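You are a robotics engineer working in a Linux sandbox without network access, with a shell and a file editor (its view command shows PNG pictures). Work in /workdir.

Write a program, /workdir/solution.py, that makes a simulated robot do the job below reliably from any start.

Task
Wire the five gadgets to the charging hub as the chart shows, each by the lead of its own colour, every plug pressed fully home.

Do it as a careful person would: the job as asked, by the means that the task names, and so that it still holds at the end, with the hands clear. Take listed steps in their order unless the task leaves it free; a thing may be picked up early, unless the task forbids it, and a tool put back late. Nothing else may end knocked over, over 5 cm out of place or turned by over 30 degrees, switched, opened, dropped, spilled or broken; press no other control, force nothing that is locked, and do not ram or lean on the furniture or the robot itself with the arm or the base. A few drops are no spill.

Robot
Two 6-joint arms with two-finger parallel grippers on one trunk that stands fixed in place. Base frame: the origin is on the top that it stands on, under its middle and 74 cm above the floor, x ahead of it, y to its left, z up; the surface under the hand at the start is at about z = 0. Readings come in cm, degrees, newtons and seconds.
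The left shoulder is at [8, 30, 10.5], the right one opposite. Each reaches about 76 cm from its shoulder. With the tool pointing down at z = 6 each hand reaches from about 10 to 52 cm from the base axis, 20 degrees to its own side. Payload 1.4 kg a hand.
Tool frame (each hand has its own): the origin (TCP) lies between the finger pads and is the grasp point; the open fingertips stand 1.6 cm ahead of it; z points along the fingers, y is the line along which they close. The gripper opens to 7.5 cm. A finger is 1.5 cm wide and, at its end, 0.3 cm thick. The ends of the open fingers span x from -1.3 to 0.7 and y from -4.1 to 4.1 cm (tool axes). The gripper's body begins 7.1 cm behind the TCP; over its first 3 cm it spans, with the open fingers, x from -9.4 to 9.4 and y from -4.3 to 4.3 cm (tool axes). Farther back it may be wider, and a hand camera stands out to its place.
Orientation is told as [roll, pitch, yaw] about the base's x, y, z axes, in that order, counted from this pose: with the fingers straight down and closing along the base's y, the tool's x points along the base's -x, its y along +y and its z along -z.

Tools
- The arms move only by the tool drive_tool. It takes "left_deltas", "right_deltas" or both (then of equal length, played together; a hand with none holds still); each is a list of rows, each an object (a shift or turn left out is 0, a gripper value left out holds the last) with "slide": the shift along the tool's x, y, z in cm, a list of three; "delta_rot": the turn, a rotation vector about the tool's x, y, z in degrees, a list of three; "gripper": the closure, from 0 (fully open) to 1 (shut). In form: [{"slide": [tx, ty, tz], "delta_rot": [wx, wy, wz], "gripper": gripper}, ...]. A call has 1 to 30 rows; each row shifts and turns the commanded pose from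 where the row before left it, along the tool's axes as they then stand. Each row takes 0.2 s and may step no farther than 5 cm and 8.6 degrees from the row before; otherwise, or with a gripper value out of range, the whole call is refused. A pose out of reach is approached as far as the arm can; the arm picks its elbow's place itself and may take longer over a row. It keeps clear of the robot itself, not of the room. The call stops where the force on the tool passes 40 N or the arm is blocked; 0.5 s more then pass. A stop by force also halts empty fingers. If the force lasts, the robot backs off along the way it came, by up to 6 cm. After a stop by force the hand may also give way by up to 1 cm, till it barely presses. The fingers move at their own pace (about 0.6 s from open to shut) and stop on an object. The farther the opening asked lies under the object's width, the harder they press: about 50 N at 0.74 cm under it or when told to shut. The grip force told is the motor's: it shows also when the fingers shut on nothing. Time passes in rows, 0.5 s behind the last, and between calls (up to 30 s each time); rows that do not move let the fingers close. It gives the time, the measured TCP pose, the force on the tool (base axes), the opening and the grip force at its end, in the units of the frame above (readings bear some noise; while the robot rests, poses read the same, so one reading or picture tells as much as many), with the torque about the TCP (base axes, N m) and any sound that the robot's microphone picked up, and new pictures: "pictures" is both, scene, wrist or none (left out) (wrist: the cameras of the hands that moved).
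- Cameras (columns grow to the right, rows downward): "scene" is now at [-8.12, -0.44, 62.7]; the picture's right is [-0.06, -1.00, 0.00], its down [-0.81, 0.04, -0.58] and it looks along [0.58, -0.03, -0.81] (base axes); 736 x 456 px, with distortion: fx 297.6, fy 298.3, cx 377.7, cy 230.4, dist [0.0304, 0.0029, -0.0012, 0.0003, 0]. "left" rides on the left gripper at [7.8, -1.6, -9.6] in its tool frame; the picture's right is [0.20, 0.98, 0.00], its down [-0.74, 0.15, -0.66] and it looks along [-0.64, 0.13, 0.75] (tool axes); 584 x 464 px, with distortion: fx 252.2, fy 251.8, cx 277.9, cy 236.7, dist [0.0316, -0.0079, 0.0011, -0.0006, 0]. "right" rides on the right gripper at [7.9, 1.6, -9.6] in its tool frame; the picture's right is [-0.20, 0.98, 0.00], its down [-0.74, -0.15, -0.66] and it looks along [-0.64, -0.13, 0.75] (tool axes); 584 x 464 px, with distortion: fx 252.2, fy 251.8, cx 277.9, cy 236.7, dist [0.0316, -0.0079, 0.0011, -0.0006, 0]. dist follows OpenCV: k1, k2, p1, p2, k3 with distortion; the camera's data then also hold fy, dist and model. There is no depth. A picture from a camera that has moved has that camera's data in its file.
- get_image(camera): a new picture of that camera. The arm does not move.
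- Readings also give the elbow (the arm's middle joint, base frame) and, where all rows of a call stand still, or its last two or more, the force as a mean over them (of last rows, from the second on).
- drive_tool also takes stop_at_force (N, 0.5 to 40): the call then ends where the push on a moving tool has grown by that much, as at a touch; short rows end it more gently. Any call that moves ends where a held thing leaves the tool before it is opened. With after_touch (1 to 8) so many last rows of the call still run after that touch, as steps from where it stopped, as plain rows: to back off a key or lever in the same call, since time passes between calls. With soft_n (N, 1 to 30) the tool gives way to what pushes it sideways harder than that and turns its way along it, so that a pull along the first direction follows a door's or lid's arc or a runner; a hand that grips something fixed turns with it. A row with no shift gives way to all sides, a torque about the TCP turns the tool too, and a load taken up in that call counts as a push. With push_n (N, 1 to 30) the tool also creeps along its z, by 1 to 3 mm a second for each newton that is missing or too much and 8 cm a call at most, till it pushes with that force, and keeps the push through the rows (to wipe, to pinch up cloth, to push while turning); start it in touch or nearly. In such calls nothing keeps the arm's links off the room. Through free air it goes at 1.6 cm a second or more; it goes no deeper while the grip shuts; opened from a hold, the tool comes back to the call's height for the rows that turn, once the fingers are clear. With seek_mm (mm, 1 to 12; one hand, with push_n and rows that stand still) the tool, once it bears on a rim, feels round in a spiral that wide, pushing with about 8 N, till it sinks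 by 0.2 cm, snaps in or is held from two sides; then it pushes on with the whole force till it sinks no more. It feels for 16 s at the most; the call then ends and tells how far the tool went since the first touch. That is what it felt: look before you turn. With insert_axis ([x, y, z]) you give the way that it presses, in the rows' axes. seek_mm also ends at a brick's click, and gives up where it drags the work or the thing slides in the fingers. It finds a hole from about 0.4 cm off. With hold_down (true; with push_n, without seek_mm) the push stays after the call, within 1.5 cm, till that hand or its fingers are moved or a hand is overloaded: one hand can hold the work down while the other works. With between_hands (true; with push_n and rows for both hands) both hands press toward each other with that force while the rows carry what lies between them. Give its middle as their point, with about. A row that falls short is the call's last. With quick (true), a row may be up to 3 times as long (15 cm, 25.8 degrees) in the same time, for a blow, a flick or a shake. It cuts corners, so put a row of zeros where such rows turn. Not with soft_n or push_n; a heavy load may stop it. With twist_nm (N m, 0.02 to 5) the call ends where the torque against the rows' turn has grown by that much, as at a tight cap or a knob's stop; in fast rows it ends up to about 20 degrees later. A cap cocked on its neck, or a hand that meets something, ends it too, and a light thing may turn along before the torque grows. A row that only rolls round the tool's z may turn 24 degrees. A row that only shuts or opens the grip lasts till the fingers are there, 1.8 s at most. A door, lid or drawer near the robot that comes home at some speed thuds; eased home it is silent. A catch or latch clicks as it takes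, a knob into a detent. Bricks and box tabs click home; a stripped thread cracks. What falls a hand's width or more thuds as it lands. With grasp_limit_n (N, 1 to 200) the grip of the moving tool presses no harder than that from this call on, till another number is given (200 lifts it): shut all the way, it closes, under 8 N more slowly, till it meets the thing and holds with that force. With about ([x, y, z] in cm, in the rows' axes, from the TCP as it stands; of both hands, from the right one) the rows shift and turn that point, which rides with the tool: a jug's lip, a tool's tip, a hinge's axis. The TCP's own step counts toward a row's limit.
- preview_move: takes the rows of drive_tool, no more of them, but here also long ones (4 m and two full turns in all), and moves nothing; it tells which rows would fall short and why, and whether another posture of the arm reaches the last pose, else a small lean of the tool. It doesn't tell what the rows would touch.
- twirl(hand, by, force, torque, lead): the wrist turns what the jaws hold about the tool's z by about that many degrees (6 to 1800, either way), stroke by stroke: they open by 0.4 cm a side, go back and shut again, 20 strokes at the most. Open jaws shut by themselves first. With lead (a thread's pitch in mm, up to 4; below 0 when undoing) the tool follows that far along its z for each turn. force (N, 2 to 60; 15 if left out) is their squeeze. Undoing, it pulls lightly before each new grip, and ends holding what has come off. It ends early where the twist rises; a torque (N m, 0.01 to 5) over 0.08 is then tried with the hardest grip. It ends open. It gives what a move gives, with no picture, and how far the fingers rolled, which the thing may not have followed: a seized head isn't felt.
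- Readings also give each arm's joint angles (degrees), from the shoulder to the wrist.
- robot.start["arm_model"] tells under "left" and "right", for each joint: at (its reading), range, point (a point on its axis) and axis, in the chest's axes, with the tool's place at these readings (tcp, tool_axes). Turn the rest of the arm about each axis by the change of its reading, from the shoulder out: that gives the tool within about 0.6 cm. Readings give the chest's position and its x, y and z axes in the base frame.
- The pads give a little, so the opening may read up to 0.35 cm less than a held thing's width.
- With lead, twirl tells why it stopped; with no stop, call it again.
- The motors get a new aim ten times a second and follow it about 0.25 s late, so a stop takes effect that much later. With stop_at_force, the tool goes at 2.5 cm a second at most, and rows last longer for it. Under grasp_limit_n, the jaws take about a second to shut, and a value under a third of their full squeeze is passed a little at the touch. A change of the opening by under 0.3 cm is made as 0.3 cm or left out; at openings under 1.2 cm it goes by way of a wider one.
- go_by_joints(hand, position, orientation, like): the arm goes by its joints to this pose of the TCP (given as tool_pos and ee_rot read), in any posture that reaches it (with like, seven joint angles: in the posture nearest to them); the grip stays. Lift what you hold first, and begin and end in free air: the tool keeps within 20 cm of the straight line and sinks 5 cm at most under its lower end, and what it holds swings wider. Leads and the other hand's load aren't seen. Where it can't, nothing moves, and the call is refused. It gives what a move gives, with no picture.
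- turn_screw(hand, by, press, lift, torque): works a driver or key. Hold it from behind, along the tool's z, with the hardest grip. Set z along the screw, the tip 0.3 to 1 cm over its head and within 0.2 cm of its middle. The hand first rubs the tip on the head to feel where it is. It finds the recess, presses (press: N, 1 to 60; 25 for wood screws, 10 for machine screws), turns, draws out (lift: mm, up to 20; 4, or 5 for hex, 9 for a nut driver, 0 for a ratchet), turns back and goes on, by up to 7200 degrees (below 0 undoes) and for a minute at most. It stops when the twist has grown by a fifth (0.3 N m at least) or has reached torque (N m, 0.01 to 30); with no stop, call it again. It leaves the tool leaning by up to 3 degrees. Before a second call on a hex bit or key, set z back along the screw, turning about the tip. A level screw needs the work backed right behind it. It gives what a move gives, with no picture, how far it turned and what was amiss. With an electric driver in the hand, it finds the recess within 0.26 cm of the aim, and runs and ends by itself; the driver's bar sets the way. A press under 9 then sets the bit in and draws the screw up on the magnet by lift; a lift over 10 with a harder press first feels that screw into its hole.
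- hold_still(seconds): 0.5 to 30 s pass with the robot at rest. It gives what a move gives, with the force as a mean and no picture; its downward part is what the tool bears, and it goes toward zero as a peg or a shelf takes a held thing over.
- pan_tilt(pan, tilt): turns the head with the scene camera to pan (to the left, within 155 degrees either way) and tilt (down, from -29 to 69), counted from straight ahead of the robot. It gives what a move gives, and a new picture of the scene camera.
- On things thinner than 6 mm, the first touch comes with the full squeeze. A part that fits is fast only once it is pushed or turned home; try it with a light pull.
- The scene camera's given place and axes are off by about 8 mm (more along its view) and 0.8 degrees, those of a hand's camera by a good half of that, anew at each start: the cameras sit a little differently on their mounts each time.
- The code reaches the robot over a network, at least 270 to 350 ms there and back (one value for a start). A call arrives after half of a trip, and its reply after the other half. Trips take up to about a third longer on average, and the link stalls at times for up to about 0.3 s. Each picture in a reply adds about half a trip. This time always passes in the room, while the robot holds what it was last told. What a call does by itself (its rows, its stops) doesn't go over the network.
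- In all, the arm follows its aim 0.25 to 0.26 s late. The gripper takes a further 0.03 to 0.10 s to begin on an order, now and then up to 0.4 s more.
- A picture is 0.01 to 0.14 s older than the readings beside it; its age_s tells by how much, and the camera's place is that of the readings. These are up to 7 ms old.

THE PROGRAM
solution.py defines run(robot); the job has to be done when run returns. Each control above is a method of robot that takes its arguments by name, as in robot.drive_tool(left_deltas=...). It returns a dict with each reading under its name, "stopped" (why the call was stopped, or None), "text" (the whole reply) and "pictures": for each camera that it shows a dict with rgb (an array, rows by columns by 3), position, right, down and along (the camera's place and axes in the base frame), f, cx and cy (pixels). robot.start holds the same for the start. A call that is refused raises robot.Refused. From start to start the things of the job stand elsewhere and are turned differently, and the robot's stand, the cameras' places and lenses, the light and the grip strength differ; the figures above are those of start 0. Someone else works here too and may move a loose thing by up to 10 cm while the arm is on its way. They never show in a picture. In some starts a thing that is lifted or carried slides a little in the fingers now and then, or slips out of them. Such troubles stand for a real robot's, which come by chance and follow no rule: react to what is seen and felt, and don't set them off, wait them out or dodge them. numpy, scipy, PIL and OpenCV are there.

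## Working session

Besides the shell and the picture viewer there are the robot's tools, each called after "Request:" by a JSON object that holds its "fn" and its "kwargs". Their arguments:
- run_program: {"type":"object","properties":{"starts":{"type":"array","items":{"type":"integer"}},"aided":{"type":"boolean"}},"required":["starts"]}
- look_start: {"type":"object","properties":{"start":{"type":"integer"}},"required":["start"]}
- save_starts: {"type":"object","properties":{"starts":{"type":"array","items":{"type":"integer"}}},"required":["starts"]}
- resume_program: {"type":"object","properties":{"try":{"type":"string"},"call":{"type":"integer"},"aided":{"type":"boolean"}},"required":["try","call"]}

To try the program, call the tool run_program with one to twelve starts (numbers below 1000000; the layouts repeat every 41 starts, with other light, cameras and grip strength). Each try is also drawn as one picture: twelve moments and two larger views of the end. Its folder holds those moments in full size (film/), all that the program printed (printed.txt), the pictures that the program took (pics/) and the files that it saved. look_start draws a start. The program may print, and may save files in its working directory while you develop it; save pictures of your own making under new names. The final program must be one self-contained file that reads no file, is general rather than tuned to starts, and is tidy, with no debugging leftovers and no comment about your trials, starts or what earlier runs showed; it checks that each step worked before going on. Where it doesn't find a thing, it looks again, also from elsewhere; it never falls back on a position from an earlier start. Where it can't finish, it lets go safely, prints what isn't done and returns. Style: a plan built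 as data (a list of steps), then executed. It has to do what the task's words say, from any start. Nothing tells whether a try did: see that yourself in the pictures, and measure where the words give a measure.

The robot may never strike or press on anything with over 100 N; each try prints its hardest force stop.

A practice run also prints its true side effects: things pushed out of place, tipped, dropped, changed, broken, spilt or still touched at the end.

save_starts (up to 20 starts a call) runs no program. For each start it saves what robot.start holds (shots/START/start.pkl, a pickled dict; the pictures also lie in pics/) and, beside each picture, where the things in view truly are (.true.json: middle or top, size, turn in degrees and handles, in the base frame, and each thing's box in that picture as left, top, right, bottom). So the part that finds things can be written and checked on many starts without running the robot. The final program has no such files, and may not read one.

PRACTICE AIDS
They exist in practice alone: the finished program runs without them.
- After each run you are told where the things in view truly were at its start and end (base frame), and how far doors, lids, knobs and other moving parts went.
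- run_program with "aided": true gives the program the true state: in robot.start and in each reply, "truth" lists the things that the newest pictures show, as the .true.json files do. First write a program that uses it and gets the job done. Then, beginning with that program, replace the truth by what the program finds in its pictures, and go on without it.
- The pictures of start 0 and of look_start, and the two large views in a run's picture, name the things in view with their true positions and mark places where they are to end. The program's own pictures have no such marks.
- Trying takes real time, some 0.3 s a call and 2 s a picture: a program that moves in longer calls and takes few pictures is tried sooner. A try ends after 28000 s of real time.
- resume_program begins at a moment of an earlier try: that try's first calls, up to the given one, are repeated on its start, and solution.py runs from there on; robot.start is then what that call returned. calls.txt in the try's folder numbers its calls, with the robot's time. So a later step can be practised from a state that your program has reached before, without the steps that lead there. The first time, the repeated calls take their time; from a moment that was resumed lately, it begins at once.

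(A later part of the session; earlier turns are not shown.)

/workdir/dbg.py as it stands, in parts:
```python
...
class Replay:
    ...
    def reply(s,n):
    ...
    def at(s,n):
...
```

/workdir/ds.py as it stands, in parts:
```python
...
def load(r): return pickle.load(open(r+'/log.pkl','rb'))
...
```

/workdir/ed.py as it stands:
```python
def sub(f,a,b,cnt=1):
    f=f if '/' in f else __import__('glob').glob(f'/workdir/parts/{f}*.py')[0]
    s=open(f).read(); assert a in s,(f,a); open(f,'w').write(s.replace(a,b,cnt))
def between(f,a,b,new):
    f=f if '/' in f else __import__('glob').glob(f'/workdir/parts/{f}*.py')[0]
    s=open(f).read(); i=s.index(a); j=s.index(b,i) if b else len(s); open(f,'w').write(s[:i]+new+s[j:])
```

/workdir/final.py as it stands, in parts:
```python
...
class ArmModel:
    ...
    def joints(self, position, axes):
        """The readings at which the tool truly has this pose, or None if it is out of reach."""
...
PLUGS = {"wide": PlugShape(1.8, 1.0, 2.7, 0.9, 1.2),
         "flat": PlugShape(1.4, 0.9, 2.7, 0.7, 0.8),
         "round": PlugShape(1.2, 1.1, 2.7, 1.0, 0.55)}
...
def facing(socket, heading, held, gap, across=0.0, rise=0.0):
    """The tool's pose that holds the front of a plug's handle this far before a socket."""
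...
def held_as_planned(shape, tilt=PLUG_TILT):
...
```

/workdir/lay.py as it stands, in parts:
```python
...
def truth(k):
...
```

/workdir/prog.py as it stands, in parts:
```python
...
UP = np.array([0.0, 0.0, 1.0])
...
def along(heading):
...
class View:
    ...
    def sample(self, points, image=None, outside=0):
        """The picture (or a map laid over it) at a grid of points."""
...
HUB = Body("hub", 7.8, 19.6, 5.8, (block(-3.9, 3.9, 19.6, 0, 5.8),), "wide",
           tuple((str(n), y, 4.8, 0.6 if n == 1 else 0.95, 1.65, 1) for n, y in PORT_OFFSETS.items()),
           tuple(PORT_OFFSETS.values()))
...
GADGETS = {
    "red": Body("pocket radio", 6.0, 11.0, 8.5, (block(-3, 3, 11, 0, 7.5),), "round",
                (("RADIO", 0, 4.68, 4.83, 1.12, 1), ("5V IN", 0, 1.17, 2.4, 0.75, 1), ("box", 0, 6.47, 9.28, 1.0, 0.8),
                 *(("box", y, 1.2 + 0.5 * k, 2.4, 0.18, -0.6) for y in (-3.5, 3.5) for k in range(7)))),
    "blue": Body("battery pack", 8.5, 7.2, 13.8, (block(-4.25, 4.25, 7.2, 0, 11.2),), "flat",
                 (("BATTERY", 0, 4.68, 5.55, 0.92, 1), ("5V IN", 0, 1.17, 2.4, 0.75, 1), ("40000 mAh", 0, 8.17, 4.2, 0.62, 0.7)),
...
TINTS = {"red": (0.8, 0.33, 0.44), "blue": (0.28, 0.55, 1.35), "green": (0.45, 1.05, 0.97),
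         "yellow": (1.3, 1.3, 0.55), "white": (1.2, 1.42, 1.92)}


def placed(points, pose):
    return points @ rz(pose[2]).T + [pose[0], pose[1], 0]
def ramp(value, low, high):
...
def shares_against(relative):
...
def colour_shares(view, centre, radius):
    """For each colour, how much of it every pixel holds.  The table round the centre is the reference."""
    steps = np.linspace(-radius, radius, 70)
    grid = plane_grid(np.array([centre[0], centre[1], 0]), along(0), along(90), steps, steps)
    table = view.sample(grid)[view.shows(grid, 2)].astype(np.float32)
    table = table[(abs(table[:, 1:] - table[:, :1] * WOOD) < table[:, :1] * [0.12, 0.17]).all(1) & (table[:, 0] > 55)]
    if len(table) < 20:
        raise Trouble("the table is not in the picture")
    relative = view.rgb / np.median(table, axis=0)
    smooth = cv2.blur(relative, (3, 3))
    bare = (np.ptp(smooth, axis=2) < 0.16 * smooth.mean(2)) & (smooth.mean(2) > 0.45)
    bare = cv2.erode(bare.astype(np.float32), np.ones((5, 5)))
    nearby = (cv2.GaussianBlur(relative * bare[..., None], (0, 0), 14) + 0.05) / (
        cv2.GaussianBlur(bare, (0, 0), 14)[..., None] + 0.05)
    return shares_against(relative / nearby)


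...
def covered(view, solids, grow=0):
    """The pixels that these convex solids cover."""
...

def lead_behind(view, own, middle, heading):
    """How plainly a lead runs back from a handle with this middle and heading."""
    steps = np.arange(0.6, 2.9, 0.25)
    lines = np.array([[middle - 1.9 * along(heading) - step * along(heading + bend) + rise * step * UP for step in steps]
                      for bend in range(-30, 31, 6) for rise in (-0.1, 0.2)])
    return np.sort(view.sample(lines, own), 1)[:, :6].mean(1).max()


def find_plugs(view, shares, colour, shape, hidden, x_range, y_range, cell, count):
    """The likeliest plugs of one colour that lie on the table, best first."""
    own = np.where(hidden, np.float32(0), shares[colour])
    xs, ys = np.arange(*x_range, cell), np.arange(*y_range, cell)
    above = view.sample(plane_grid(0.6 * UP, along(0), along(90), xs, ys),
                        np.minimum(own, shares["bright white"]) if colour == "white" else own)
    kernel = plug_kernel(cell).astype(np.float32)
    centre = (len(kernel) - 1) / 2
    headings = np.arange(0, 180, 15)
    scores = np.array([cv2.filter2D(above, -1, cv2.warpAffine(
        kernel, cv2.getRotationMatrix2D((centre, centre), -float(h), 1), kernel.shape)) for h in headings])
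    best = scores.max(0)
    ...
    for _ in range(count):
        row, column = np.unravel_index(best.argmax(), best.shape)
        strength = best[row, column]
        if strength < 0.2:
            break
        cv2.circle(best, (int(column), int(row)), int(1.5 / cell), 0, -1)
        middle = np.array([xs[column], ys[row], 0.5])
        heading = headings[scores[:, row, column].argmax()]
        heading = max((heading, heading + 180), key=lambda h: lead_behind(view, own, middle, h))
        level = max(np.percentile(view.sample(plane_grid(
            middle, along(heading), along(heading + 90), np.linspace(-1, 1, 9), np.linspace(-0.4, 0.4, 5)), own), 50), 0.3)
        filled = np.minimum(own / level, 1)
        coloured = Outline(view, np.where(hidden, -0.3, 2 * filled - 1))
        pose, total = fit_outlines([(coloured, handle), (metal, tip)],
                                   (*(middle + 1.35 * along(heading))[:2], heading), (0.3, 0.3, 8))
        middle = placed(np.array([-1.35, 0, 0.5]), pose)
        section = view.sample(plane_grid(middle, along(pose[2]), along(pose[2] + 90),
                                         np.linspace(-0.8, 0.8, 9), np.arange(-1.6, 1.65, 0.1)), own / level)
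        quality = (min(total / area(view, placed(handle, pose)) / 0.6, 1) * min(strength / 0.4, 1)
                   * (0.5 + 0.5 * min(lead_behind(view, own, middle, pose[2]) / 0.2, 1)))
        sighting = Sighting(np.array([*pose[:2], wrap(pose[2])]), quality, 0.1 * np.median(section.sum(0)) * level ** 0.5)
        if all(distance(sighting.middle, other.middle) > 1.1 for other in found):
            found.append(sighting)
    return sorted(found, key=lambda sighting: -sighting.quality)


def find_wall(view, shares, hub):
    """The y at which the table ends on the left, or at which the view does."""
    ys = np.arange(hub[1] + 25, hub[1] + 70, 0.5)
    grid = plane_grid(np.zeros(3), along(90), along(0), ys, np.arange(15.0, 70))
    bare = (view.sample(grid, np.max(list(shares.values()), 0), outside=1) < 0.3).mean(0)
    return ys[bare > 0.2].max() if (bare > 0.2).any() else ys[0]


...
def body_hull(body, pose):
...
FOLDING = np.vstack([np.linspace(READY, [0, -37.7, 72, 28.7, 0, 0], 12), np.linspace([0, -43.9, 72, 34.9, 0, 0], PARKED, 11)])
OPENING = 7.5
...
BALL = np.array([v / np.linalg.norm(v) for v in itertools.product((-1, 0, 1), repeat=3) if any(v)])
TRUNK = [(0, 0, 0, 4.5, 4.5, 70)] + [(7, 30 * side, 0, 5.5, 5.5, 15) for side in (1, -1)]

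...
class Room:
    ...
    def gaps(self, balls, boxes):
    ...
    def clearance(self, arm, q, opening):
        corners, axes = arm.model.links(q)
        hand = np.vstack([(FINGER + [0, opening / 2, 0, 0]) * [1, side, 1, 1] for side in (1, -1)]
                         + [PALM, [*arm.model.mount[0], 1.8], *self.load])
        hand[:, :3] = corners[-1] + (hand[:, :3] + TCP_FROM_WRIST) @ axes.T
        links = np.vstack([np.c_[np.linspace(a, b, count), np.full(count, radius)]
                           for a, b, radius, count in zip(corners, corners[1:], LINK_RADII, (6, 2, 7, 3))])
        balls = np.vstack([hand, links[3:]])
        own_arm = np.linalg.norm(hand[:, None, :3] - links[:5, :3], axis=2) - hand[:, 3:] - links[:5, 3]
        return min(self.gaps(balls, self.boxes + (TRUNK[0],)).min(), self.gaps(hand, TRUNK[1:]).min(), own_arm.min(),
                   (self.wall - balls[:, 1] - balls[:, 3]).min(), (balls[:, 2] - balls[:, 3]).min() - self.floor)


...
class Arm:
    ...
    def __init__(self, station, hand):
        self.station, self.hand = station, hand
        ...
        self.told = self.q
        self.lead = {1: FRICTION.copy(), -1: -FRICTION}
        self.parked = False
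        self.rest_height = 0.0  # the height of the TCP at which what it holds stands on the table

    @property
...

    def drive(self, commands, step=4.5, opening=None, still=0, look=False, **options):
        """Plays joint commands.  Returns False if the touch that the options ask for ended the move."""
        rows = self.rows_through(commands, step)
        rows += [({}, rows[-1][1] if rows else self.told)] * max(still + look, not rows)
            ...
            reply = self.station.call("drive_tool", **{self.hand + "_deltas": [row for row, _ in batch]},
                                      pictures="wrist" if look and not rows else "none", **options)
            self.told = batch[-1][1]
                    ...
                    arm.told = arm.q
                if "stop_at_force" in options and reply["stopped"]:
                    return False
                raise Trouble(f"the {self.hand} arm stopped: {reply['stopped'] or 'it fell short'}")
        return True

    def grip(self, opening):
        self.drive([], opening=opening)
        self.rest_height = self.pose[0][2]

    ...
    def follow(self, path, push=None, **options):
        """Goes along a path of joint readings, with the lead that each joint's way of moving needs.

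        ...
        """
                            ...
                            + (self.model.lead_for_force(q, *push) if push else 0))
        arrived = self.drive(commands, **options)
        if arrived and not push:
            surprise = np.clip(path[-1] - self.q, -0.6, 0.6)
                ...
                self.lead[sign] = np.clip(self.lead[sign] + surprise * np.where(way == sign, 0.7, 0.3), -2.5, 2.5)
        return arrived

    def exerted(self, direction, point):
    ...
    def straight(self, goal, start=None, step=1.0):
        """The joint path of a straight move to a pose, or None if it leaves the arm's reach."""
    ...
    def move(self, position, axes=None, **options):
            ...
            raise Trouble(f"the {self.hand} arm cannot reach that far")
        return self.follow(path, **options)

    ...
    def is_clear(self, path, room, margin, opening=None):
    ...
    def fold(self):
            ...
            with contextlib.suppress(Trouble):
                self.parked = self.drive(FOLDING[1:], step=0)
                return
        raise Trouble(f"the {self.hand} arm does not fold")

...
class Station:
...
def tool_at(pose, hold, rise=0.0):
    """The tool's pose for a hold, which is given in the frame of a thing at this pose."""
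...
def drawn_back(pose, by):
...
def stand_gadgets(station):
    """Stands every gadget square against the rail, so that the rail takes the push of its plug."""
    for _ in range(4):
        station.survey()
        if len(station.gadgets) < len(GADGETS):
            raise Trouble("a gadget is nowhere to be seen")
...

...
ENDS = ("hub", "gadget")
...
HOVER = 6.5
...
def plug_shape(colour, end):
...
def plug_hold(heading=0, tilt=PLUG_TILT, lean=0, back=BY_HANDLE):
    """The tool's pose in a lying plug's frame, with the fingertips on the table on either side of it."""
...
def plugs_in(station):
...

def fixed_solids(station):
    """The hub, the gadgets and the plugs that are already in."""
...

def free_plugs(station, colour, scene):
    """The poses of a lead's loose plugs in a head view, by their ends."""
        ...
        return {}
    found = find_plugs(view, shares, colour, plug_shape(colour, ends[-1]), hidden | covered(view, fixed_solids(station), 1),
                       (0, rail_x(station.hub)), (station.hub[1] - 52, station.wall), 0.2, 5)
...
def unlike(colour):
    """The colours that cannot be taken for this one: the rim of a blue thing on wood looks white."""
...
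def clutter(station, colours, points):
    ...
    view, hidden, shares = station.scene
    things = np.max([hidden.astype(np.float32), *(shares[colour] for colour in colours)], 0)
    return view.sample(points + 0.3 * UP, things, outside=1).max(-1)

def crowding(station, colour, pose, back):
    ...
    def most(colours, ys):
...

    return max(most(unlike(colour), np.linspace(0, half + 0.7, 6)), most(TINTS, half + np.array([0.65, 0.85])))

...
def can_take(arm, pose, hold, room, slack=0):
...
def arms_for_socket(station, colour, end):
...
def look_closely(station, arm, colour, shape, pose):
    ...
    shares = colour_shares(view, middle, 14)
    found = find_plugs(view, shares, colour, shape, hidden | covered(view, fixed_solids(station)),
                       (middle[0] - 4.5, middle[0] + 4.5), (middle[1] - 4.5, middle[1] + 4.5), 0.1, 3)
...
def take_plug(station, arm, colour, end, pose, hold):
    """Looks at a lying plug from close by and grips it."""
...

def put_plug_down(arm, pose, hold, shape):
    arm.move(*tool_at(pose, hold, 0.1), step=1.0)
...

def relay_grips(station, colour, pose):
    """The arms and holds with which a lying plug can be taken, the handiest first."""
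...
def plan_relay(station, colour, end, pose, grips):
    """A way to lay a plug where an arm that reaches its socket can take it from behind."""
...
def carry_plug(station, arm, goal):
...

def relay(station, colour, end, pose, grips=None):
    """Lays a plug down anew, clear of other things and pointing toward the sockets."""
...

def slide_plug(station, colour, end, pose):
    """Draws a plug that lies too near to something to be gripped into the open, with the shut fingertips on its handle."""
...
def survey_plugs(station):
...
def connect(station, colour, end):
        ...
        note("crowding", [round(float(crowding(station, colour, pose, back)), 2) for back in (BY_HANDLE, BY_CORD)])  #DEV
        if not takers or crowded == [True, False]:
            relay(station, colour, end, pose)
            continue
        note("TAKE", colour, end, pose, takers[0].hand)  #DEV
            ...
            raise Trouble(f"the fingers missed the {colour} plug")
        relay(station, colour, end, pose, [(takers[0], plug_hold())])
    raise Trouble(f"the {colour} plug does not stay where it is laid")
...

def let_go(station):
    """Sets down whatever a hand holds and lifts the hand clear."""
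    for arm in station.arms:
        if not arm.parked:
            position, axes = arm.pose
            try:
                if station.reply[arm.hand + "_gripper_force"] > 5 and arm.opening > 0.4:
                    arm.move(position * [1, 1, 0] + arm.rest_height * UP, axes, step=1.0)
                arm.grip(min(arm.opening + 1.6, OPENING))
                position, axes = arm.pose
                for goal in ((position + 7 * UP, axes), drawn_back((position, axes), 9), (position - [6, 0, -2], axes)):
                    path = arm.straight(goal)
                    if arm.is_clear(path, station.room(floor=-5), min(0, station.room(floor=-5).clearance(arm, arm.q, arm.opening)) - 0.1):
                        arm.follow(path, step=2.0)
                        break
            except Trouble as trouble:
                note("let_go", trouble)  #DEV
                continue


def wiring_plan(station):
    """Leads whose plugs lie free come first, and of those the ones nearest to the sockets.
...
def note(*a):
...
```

View /workdir/v/a.png

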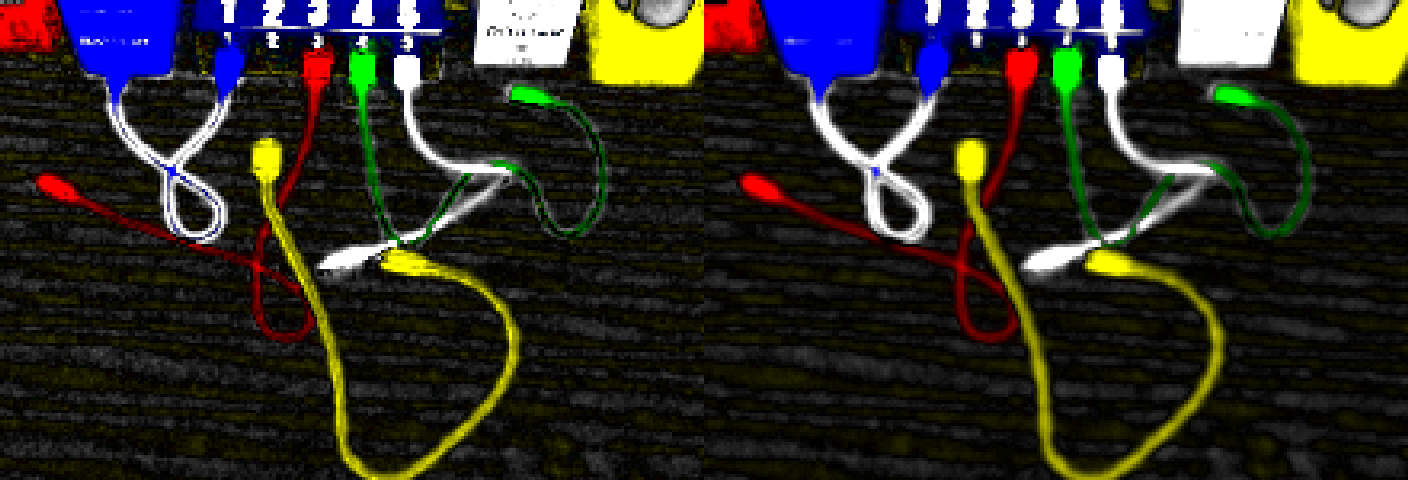

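```bash
cd /workdir && python3 - <<'E'
from ed import *
sub('p3','''    return shares_against(relative / nearby)
''','''    shares = shares_against(relative / nearby)
    blurred = shares_against(cv2.GaussianBlur(relative / nearby, (0, 0), 0.8))
    return shares | {colour + " cord": np.minimum(blurred[colour] / level, 1) for colour, level in CORD_LEVELS.items()}
''')
sub('p3','''"white": (1.2, 1.42, 1.92)}
''','''"white": (1.2, 1.42, 1.92)}
# The share of its colour that a thin cord keeps in a head view.
CORD_LEVELS = {"red": 0.25, "blue": 0.35, "green": 0.25, "yellow": 0.45, "white": 0.6}
''')
sub('p3','''    own = np.where(hidden, np.float32(0), shares[colour])
''','''    own, cord = (np.where(hidden, np.float32(0), shares[name]) for name in (colour, colour + " cord"))
''')
sub('p3','lead_behind(view, own, middle, h))','lead_behind(view, cord, middle, h))')
sub('p3','min(lead_behind(view, own, middle, pose[2]) / 0.2, 1)','min(lead_behind(view, cord, middle, pose[2]) / 0.5, 1)')
sub('p3','def lead_behind(view, own, middle, heading):','def lead_behind(view, cord, middle, heading):')
sub('p3','np.sort(view.sample(lines, own), 1)','np.sort(view.sample(lines, cord), 1)')
sub('p3','np.max(list(shares.values()), 0), outside=1)','np.max([shares[name] for name in (*TINTS, "grey", "dark")], 0), outside=1)')
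between('p8','def fixed_solids(','def free_plugs','''def fixed_solids(station, colour=None):
    """The hub, the gadgets and the plugs that are in.  Feet before which a plug of this colour shows are left out."""
    things = [("white", HUB, station.hub), *((name, GADGETS[name], pose) for name, pose in station.gadgets.items())]
    return [np.maximum(body_hull(body, pose), [-np.inf, -np.inf, 1.6 if colour and name in unlike(colour) else 0])
            for name, body, pose in things] + plugs_in(station)


''')
sub('p8','hidden | covered(view, fixed_solids(station), 1),','hidden | covered(view, fixed_solids(station, colour), 1),')
sub('p8','hidden | covered(view, fixed_solids(station)),','hidden | covered(view, fixed_solids(station, colour)),')
sub('p8','*(shares[colour] for colour in colours)], 0)\n    return view.sample(points + 0.3 * UP, things, outside=1).max(-1)',
 '*(shares[colour + " cord"] for colour in colours)], 0)\n    return ramp(view.sample(points + 0.3 * UP, things, outside=1).max(-1), 0.3, 0.7)')
sub('p8','''    return max(most(unlike(colour), np.linspace(0, half + 0.7, 6)), most(TINTS, half + np.array([0.65, 0.85])))''',
'''    return max(0.6 * most([name + " cord" for name in unlike(colour)], np.linspace(0, half + 0.7, 6)),
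               most(TINTS, half + np.array([0.65, 0.85])))''')
sub('p5','''TRUNK = [(0, 0, 0, 4.5, 4.5, 70)] + [(7, 30 * side, 0, 5.5, 5.5, 15) for side in (1, -1)]''',
'''TRUNK = (0, 0, 0, 4.5, 4.5, 70)
ARM_BASES = [(x, 30 * side, 0, *size) for side in (1, -1) for x, *size in ((7, 6, 6, 15.5), (6, 5.3, 11.5, 6))]''')
sub('p5','''        return min(self.gaps(balls, self.boxes + (TRUNK[0],)).min(), self.gaps(hand, TRUNK[1:]).min(), own_arm.min(),
''','''        body = min(self.gaps(balls, [TRUNK]).min(), self.gaps(hand, ARM_BASES).min(), own_arm.min()) - arm.shyness
        return min(self.gaps(balls, self.boxes).min(), body,
''')
sub('p5','''        self.parked = False
        self.rest''','''        self.parked = False
        self.shyness = 0.0  # a further gap to the robot's body, which grows whenever the robot balks at a move
        self.rest''')
sub('p5','''                if "stop_at_force" in options and reply["stopped"]:
                    return False
''','''                self.shyness += 0.8 * ("meet the robot's body" in reply["text"] and self.shyness < 2)
''')
sub('p5','''        """Plays joint commands.  Returns False if the touch that the options ask for ended the move."""
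''','''        """Plays joint commands."""
''')
sub('p5','def drive(self, commands, step=4.5, opening=None, still=0, look=False, **options):','def drive(self, commands, step=4.5, opening=None, still=0, look=False):')
sub('p5','''else "none", **options)''','''else "none")''')
sub('p5','''        return True

    def grip''','''
    def grip''')
sub('p5','''        arrived = self.drive(commands, **options)
        if arrived and not push:''','''        self.drive(commands, **options)
        if not push:''')
sub('p5','''        return arrived
''','')
sub('p5','        return self.follow(path, **options)','        self.follow(path, **options)')
sub('p5','''                self.parked = self.drive(FOLDING[1:], step=0)
''','''                self.drive(FOLDING[1:], step=0)
                self.parked = True
''')
between('p9','def let_go(','def wiring_plan','''def let_go(station):
    """Sets down whatever a hand holds and lifts the hand clear."""
    room = station.room(floor=-5)
    for arm in (arm for arm in station.arms if not arm.parked):
        position, axes = arm.pose
        if station.reply[arm.hand + "_gripper_force"] > 5:
            with contextlib.suppress(Trouble):
                arm.move(position * [1, 1, 0] + arm.rest_height * UP, axes, step=1.0)
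        arm.grip(min(arm.opening + 1.6, OPENING))
        position, axes = arm.pose
        margin = min(0, room.clearance(arm, arm.q, arm.opening)) - 0.1
        for goal in ((position + 7 * UP, axes), drawn_back((position, axes), 9), (position - [6, 0, -2], axes)):
            path = arm.straight(goal)
            if arm.is_clear(path, room, margin):
                with contextlib.suppress(Trouble):
                    arm.follow(path, step=2.0)
                    break


''')
between('p8','def relay(','def slide_plug','''def lay_down(station, colour, end, arm, hold, behind, goal):
    """Carries a gripped plug to its goal, coming from behind so that the lead lies straight."""
    carry_plug(station, arm, tool_at(behind, hold, 2))
    arm.move(*tool_at(goal, hold, 1.2), step=1.5)
    arm.move(*tool_at(goal, hold, 0.1), step=1.0)
    arm.grip(plug_shape(colour, end).width + 1.5)
    arm.move(*tool_at(goal, hold, HOVER), step=2.0)


def relay(station, colour, end, pose):
    """Lays a plug down anew, clear of other things and pointing toward the sockets."""
    grips = list(itertools.islice(relay_grips(station, colour, pose), 8))
    if not grips:
        return slide_plug(station, colour, end, pose)
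    arm, hold, behind, goal = plan_relay(station, colour, end, pose, grips)
    note("RELAY", colour, end, pose, goal, arm.hand, hold[0], hold[1][:, 2])  #DEV
    take_plug(station, arm, colour, end, pose, hold)
    lay_down(station, colour, end, arm, hold, behind, goal)


''')
between('p8','def put_plug_down(','def relay_grips','')
sub('p8','''        relay(station, colour, end, pose, [(takers[0], plug_hold())])''','''        lay_down(station, colour, end, *plan_relay(station, colour, end, pose, [(takers[0], plug_hold())]))''')
sub('p8','''        if not takers or crowded == [True, False]:
            relay(station, colour, end, pose)
''','''        if not takers or crowded == [True, False]:
            relay(station, colour, end, pose)
''')
sub('p8','''    for _ in range(4):
        survey_plugs(station)
        astray''','''    for _ in range(5):
        survey_plugs(station)
        astray''')
E
python3 build.py && cat > t_reach.py <<'E'
from dbg import *; from lay import truth; import pickle,time
H=pickle.load(open('hubs.pkl','rb'))
R=Replay('014_start0'); st=R.at(85)
for a in st.arms: a.model.errors*=0
import prog
prog.crowding=lambda *a:0; prog.clutter=lambda s,c,p:np.zeros(len(p))
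for k in range(41):
    T=truth(k)
    hy=H[k][1] if H[k] is not None else np.mean([T[c+' small plug']['centre'][1]-d for c,d in (('white',-1),('blue',25),('green',-15),('yellow',-19))])
    st.hub=np.array([47.3,hy,0]); st.wall=hy+50
    st.gadgets={c:np.array([51.2-GADGETS[c].depth/2,hy+y,0]) for c,y in (('blue',17),('red',29),('white',-17),('yellow',-28),('green',-39))}
    st.loose={c:{} for c in GADGETS}
    for c in GADGETS:
        for e,n in (('hub','wide'),('gadget','small')):
            t=T.get(f'{c} {n} plug')
            if t: st.loose[c][e]=np.r_[(np.array(t['centre'])+1.35*along(t['yaw']+90))[:2],t['yaw']+90]
    out=[]
    for c in GADGETS:
        for e in ENDS[::-1]:
            A=arms_for_socket(st,c,e)
            if not A: out.append(f'{c}/{e}:NOARM'); continue
            pose=st.loose[c].get(e)
            if pose is None: continue
            if any(can_take(a,pose,plug_hold(),st.room(floor=-5),4) for a in A): out.append('.'); continue
            g=list(itertools.islice(relay_grips(st,c,pose),8))
            if not g: out.append(f'{c}/{e}:nogrip{pose.round()}'); continue
            try: plan_relay(st,c,e,pose,g); out.append('r')
            except Trouble: out.append(f'{c}/{e}:NORELAY{pose.round()}')
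    print(k,round(hy),' '.join(out),flush=True)
E
time python3 t_reach.py
```

```text
0 6 . . . . . . r r r
1 41 . . r . . . . yellow/hub:nogrip[ 13.  29. 105.] r green/hub:NORELAY[ 36.  24. 119.]
2 10 . . . . . . r .
3 4 . . r r . . . . . .
4 4 . r . . . . . . . .
5 40 . . . . . . r . r
6 10 r red/hub:nogrip[ 14.  32. 106.] r r . . . . . .
7 4 r r r . . . . . . .
8 3 r . r r r . . . . .
9 7 r r r . . . . r . .
10 4 . . r r . . . r . .
11 25 . . . . . r . r . r
12 49 red/gadget:NOARM . . . . . r yellow/hub:nogrip[13. 31. 88.] . .
13 46 red/gadget:NOARM . . . . . r r r r
14 -5 r . r r . . r r green/gadget:nogrip[ 47. -20. 109.] r
15 4 r r r r . . . . r .
16 -6 r r . . r . r r . .
17 -6 . . . . . . . r r r
18 0 . . r . . . . . . .
19 0 r red/hub:nogrip[15. 29. 85.] . . . . . r r .
20 4 r r r . . . . . . .
21 -5 . r . . . . . r r .
22 25 . . . . . r . r . .
23 5 r r . . r r r .
24 -6 r . . . . . r r . .
25 6 r red/hub:nogrip[ 13.  29. 111.] r . . . . r r .
26 14 r r . . . r . .
27 3 r r . . . . . . . .
28 53 red/gadget:NOARM . . . . . . . r r
29 24 . . r . . r . r . r
30 5 . . r . . . . . . .
31 5 r . r . . . . .
32 6 . . . . r . r r
33 15 . . . . . r r .
34 5 . . r . . . . r . .
35 -5 r red/hub:nogrip[15. 29. 90.] . . . . . r . .
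36 5 . . . r . . . . .
37 26 . . . . . r . r . r
38 43 . . . . . . r r . .
39 0 r . r r . . . . r r
40 5 . . r r . . . . r .
real	0m18.377s
user	0m18.310s
sys	0m0.220s
```

```bash
cd /workdir && cat > t1.py <<'E'
from dbg import *; from lay import truth; import pickle
R=Replay('014_start0'); st=R.at(85)
for a in st.arms: a.model.errors*=0
a=st.arms[0]
for tilt in (42,50,55):
  held=held_as_planned(PLUGS['round'],tilt)
  for y in np.arange(60,90,0.5):
    s=np.array([45.2,y,2.8]); q=a.model.joints(*facing(s,0,held,0)); q2=a.model.joints(*facing(s,0,held,6.5,0,5.5))
    if q is None or q2 is None: print(tilt,'limit',y,last); break
    last=q
for k in (1,5,12,13,28,38,11,22,37,29):
    T=truth(k); print(k,{n.split()[-1]:t['centre'][:2] for n,t in T.items() if 'plug' not in n and 'lead' not in n})
for r in sorted(glob.glob('runs/01[01]_start*')):
    try: print(r,[l[:60] for l in open(r+'/log.txt') if l.startswith('hub')])
    except Exception: pass
E
python3 t1.py | grep -v "\[\]$"
```

```text
42 limit 76.0 [57.75 63.51 32.09 58.74 34.46 49.66]
50 limit 78.5 [61.16 65.65 31.54 52.91 42.14 49.41]
55 limit 80.0 [63.1  67.49 30.64 49.   46.93 48.5 ]
1 {'router': [47.6, 27.4]}
5 {'router': [37.0, 38.3], 'lantern': [44.1, 17.5]}
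12 {'router': [42.0, 28.7]}
13 {'router': [38.1, 38.3]}
28 {'router': [43.5, 29.0]}
38 {'router': [42.6, 28.4]}
11 {'pack': [43.2, 40.2]}
22 {'pack': [46.3, 41.5]}
37 {'pack': [46.2, 41.0]}
29 {'towel': [36.1, -39.3]}
```

```bash
cd /workdir && ls && wc -l parts/*.py
```

```text
F0.pkl
V0.pkl
__pycache__
build.py
cal0.pkl
cal0.py
calls.pkl
dbg.py
devhead.py
devlib.py
ds.py
ed.py
faces.py
fake.py
final.py
fiterr.py
gauge2.py
geo.py
hubs.pkl
kin.py
last.py
lay.py
lay2.py
lg.py
log.txt
mont.py
parts
pics
prog.py
res.sh
runs
sfm.py
shots
show.sh
solution.py
start0
t1.py
t2.py
t_cal.py
t_close.py
t_face.py
t_held.py
t_reach.py
t_sur.py
t_tip.py
t_val.py
tips.py
tr.py
v
x.py
   23 parts/p0_head.py
  177 parts/p1_kin.py
  184 parts/p2_view.py
  338 parts/p3_things.py
  122 parts/p4_faces.py
  262 parts/p5_motion.py
  140 parts/p6_station.py
  196 parts/p7_gadgets.py
  433 parts/p8_plugs.py
   80 parts/p9_run.py
 1955 total
```

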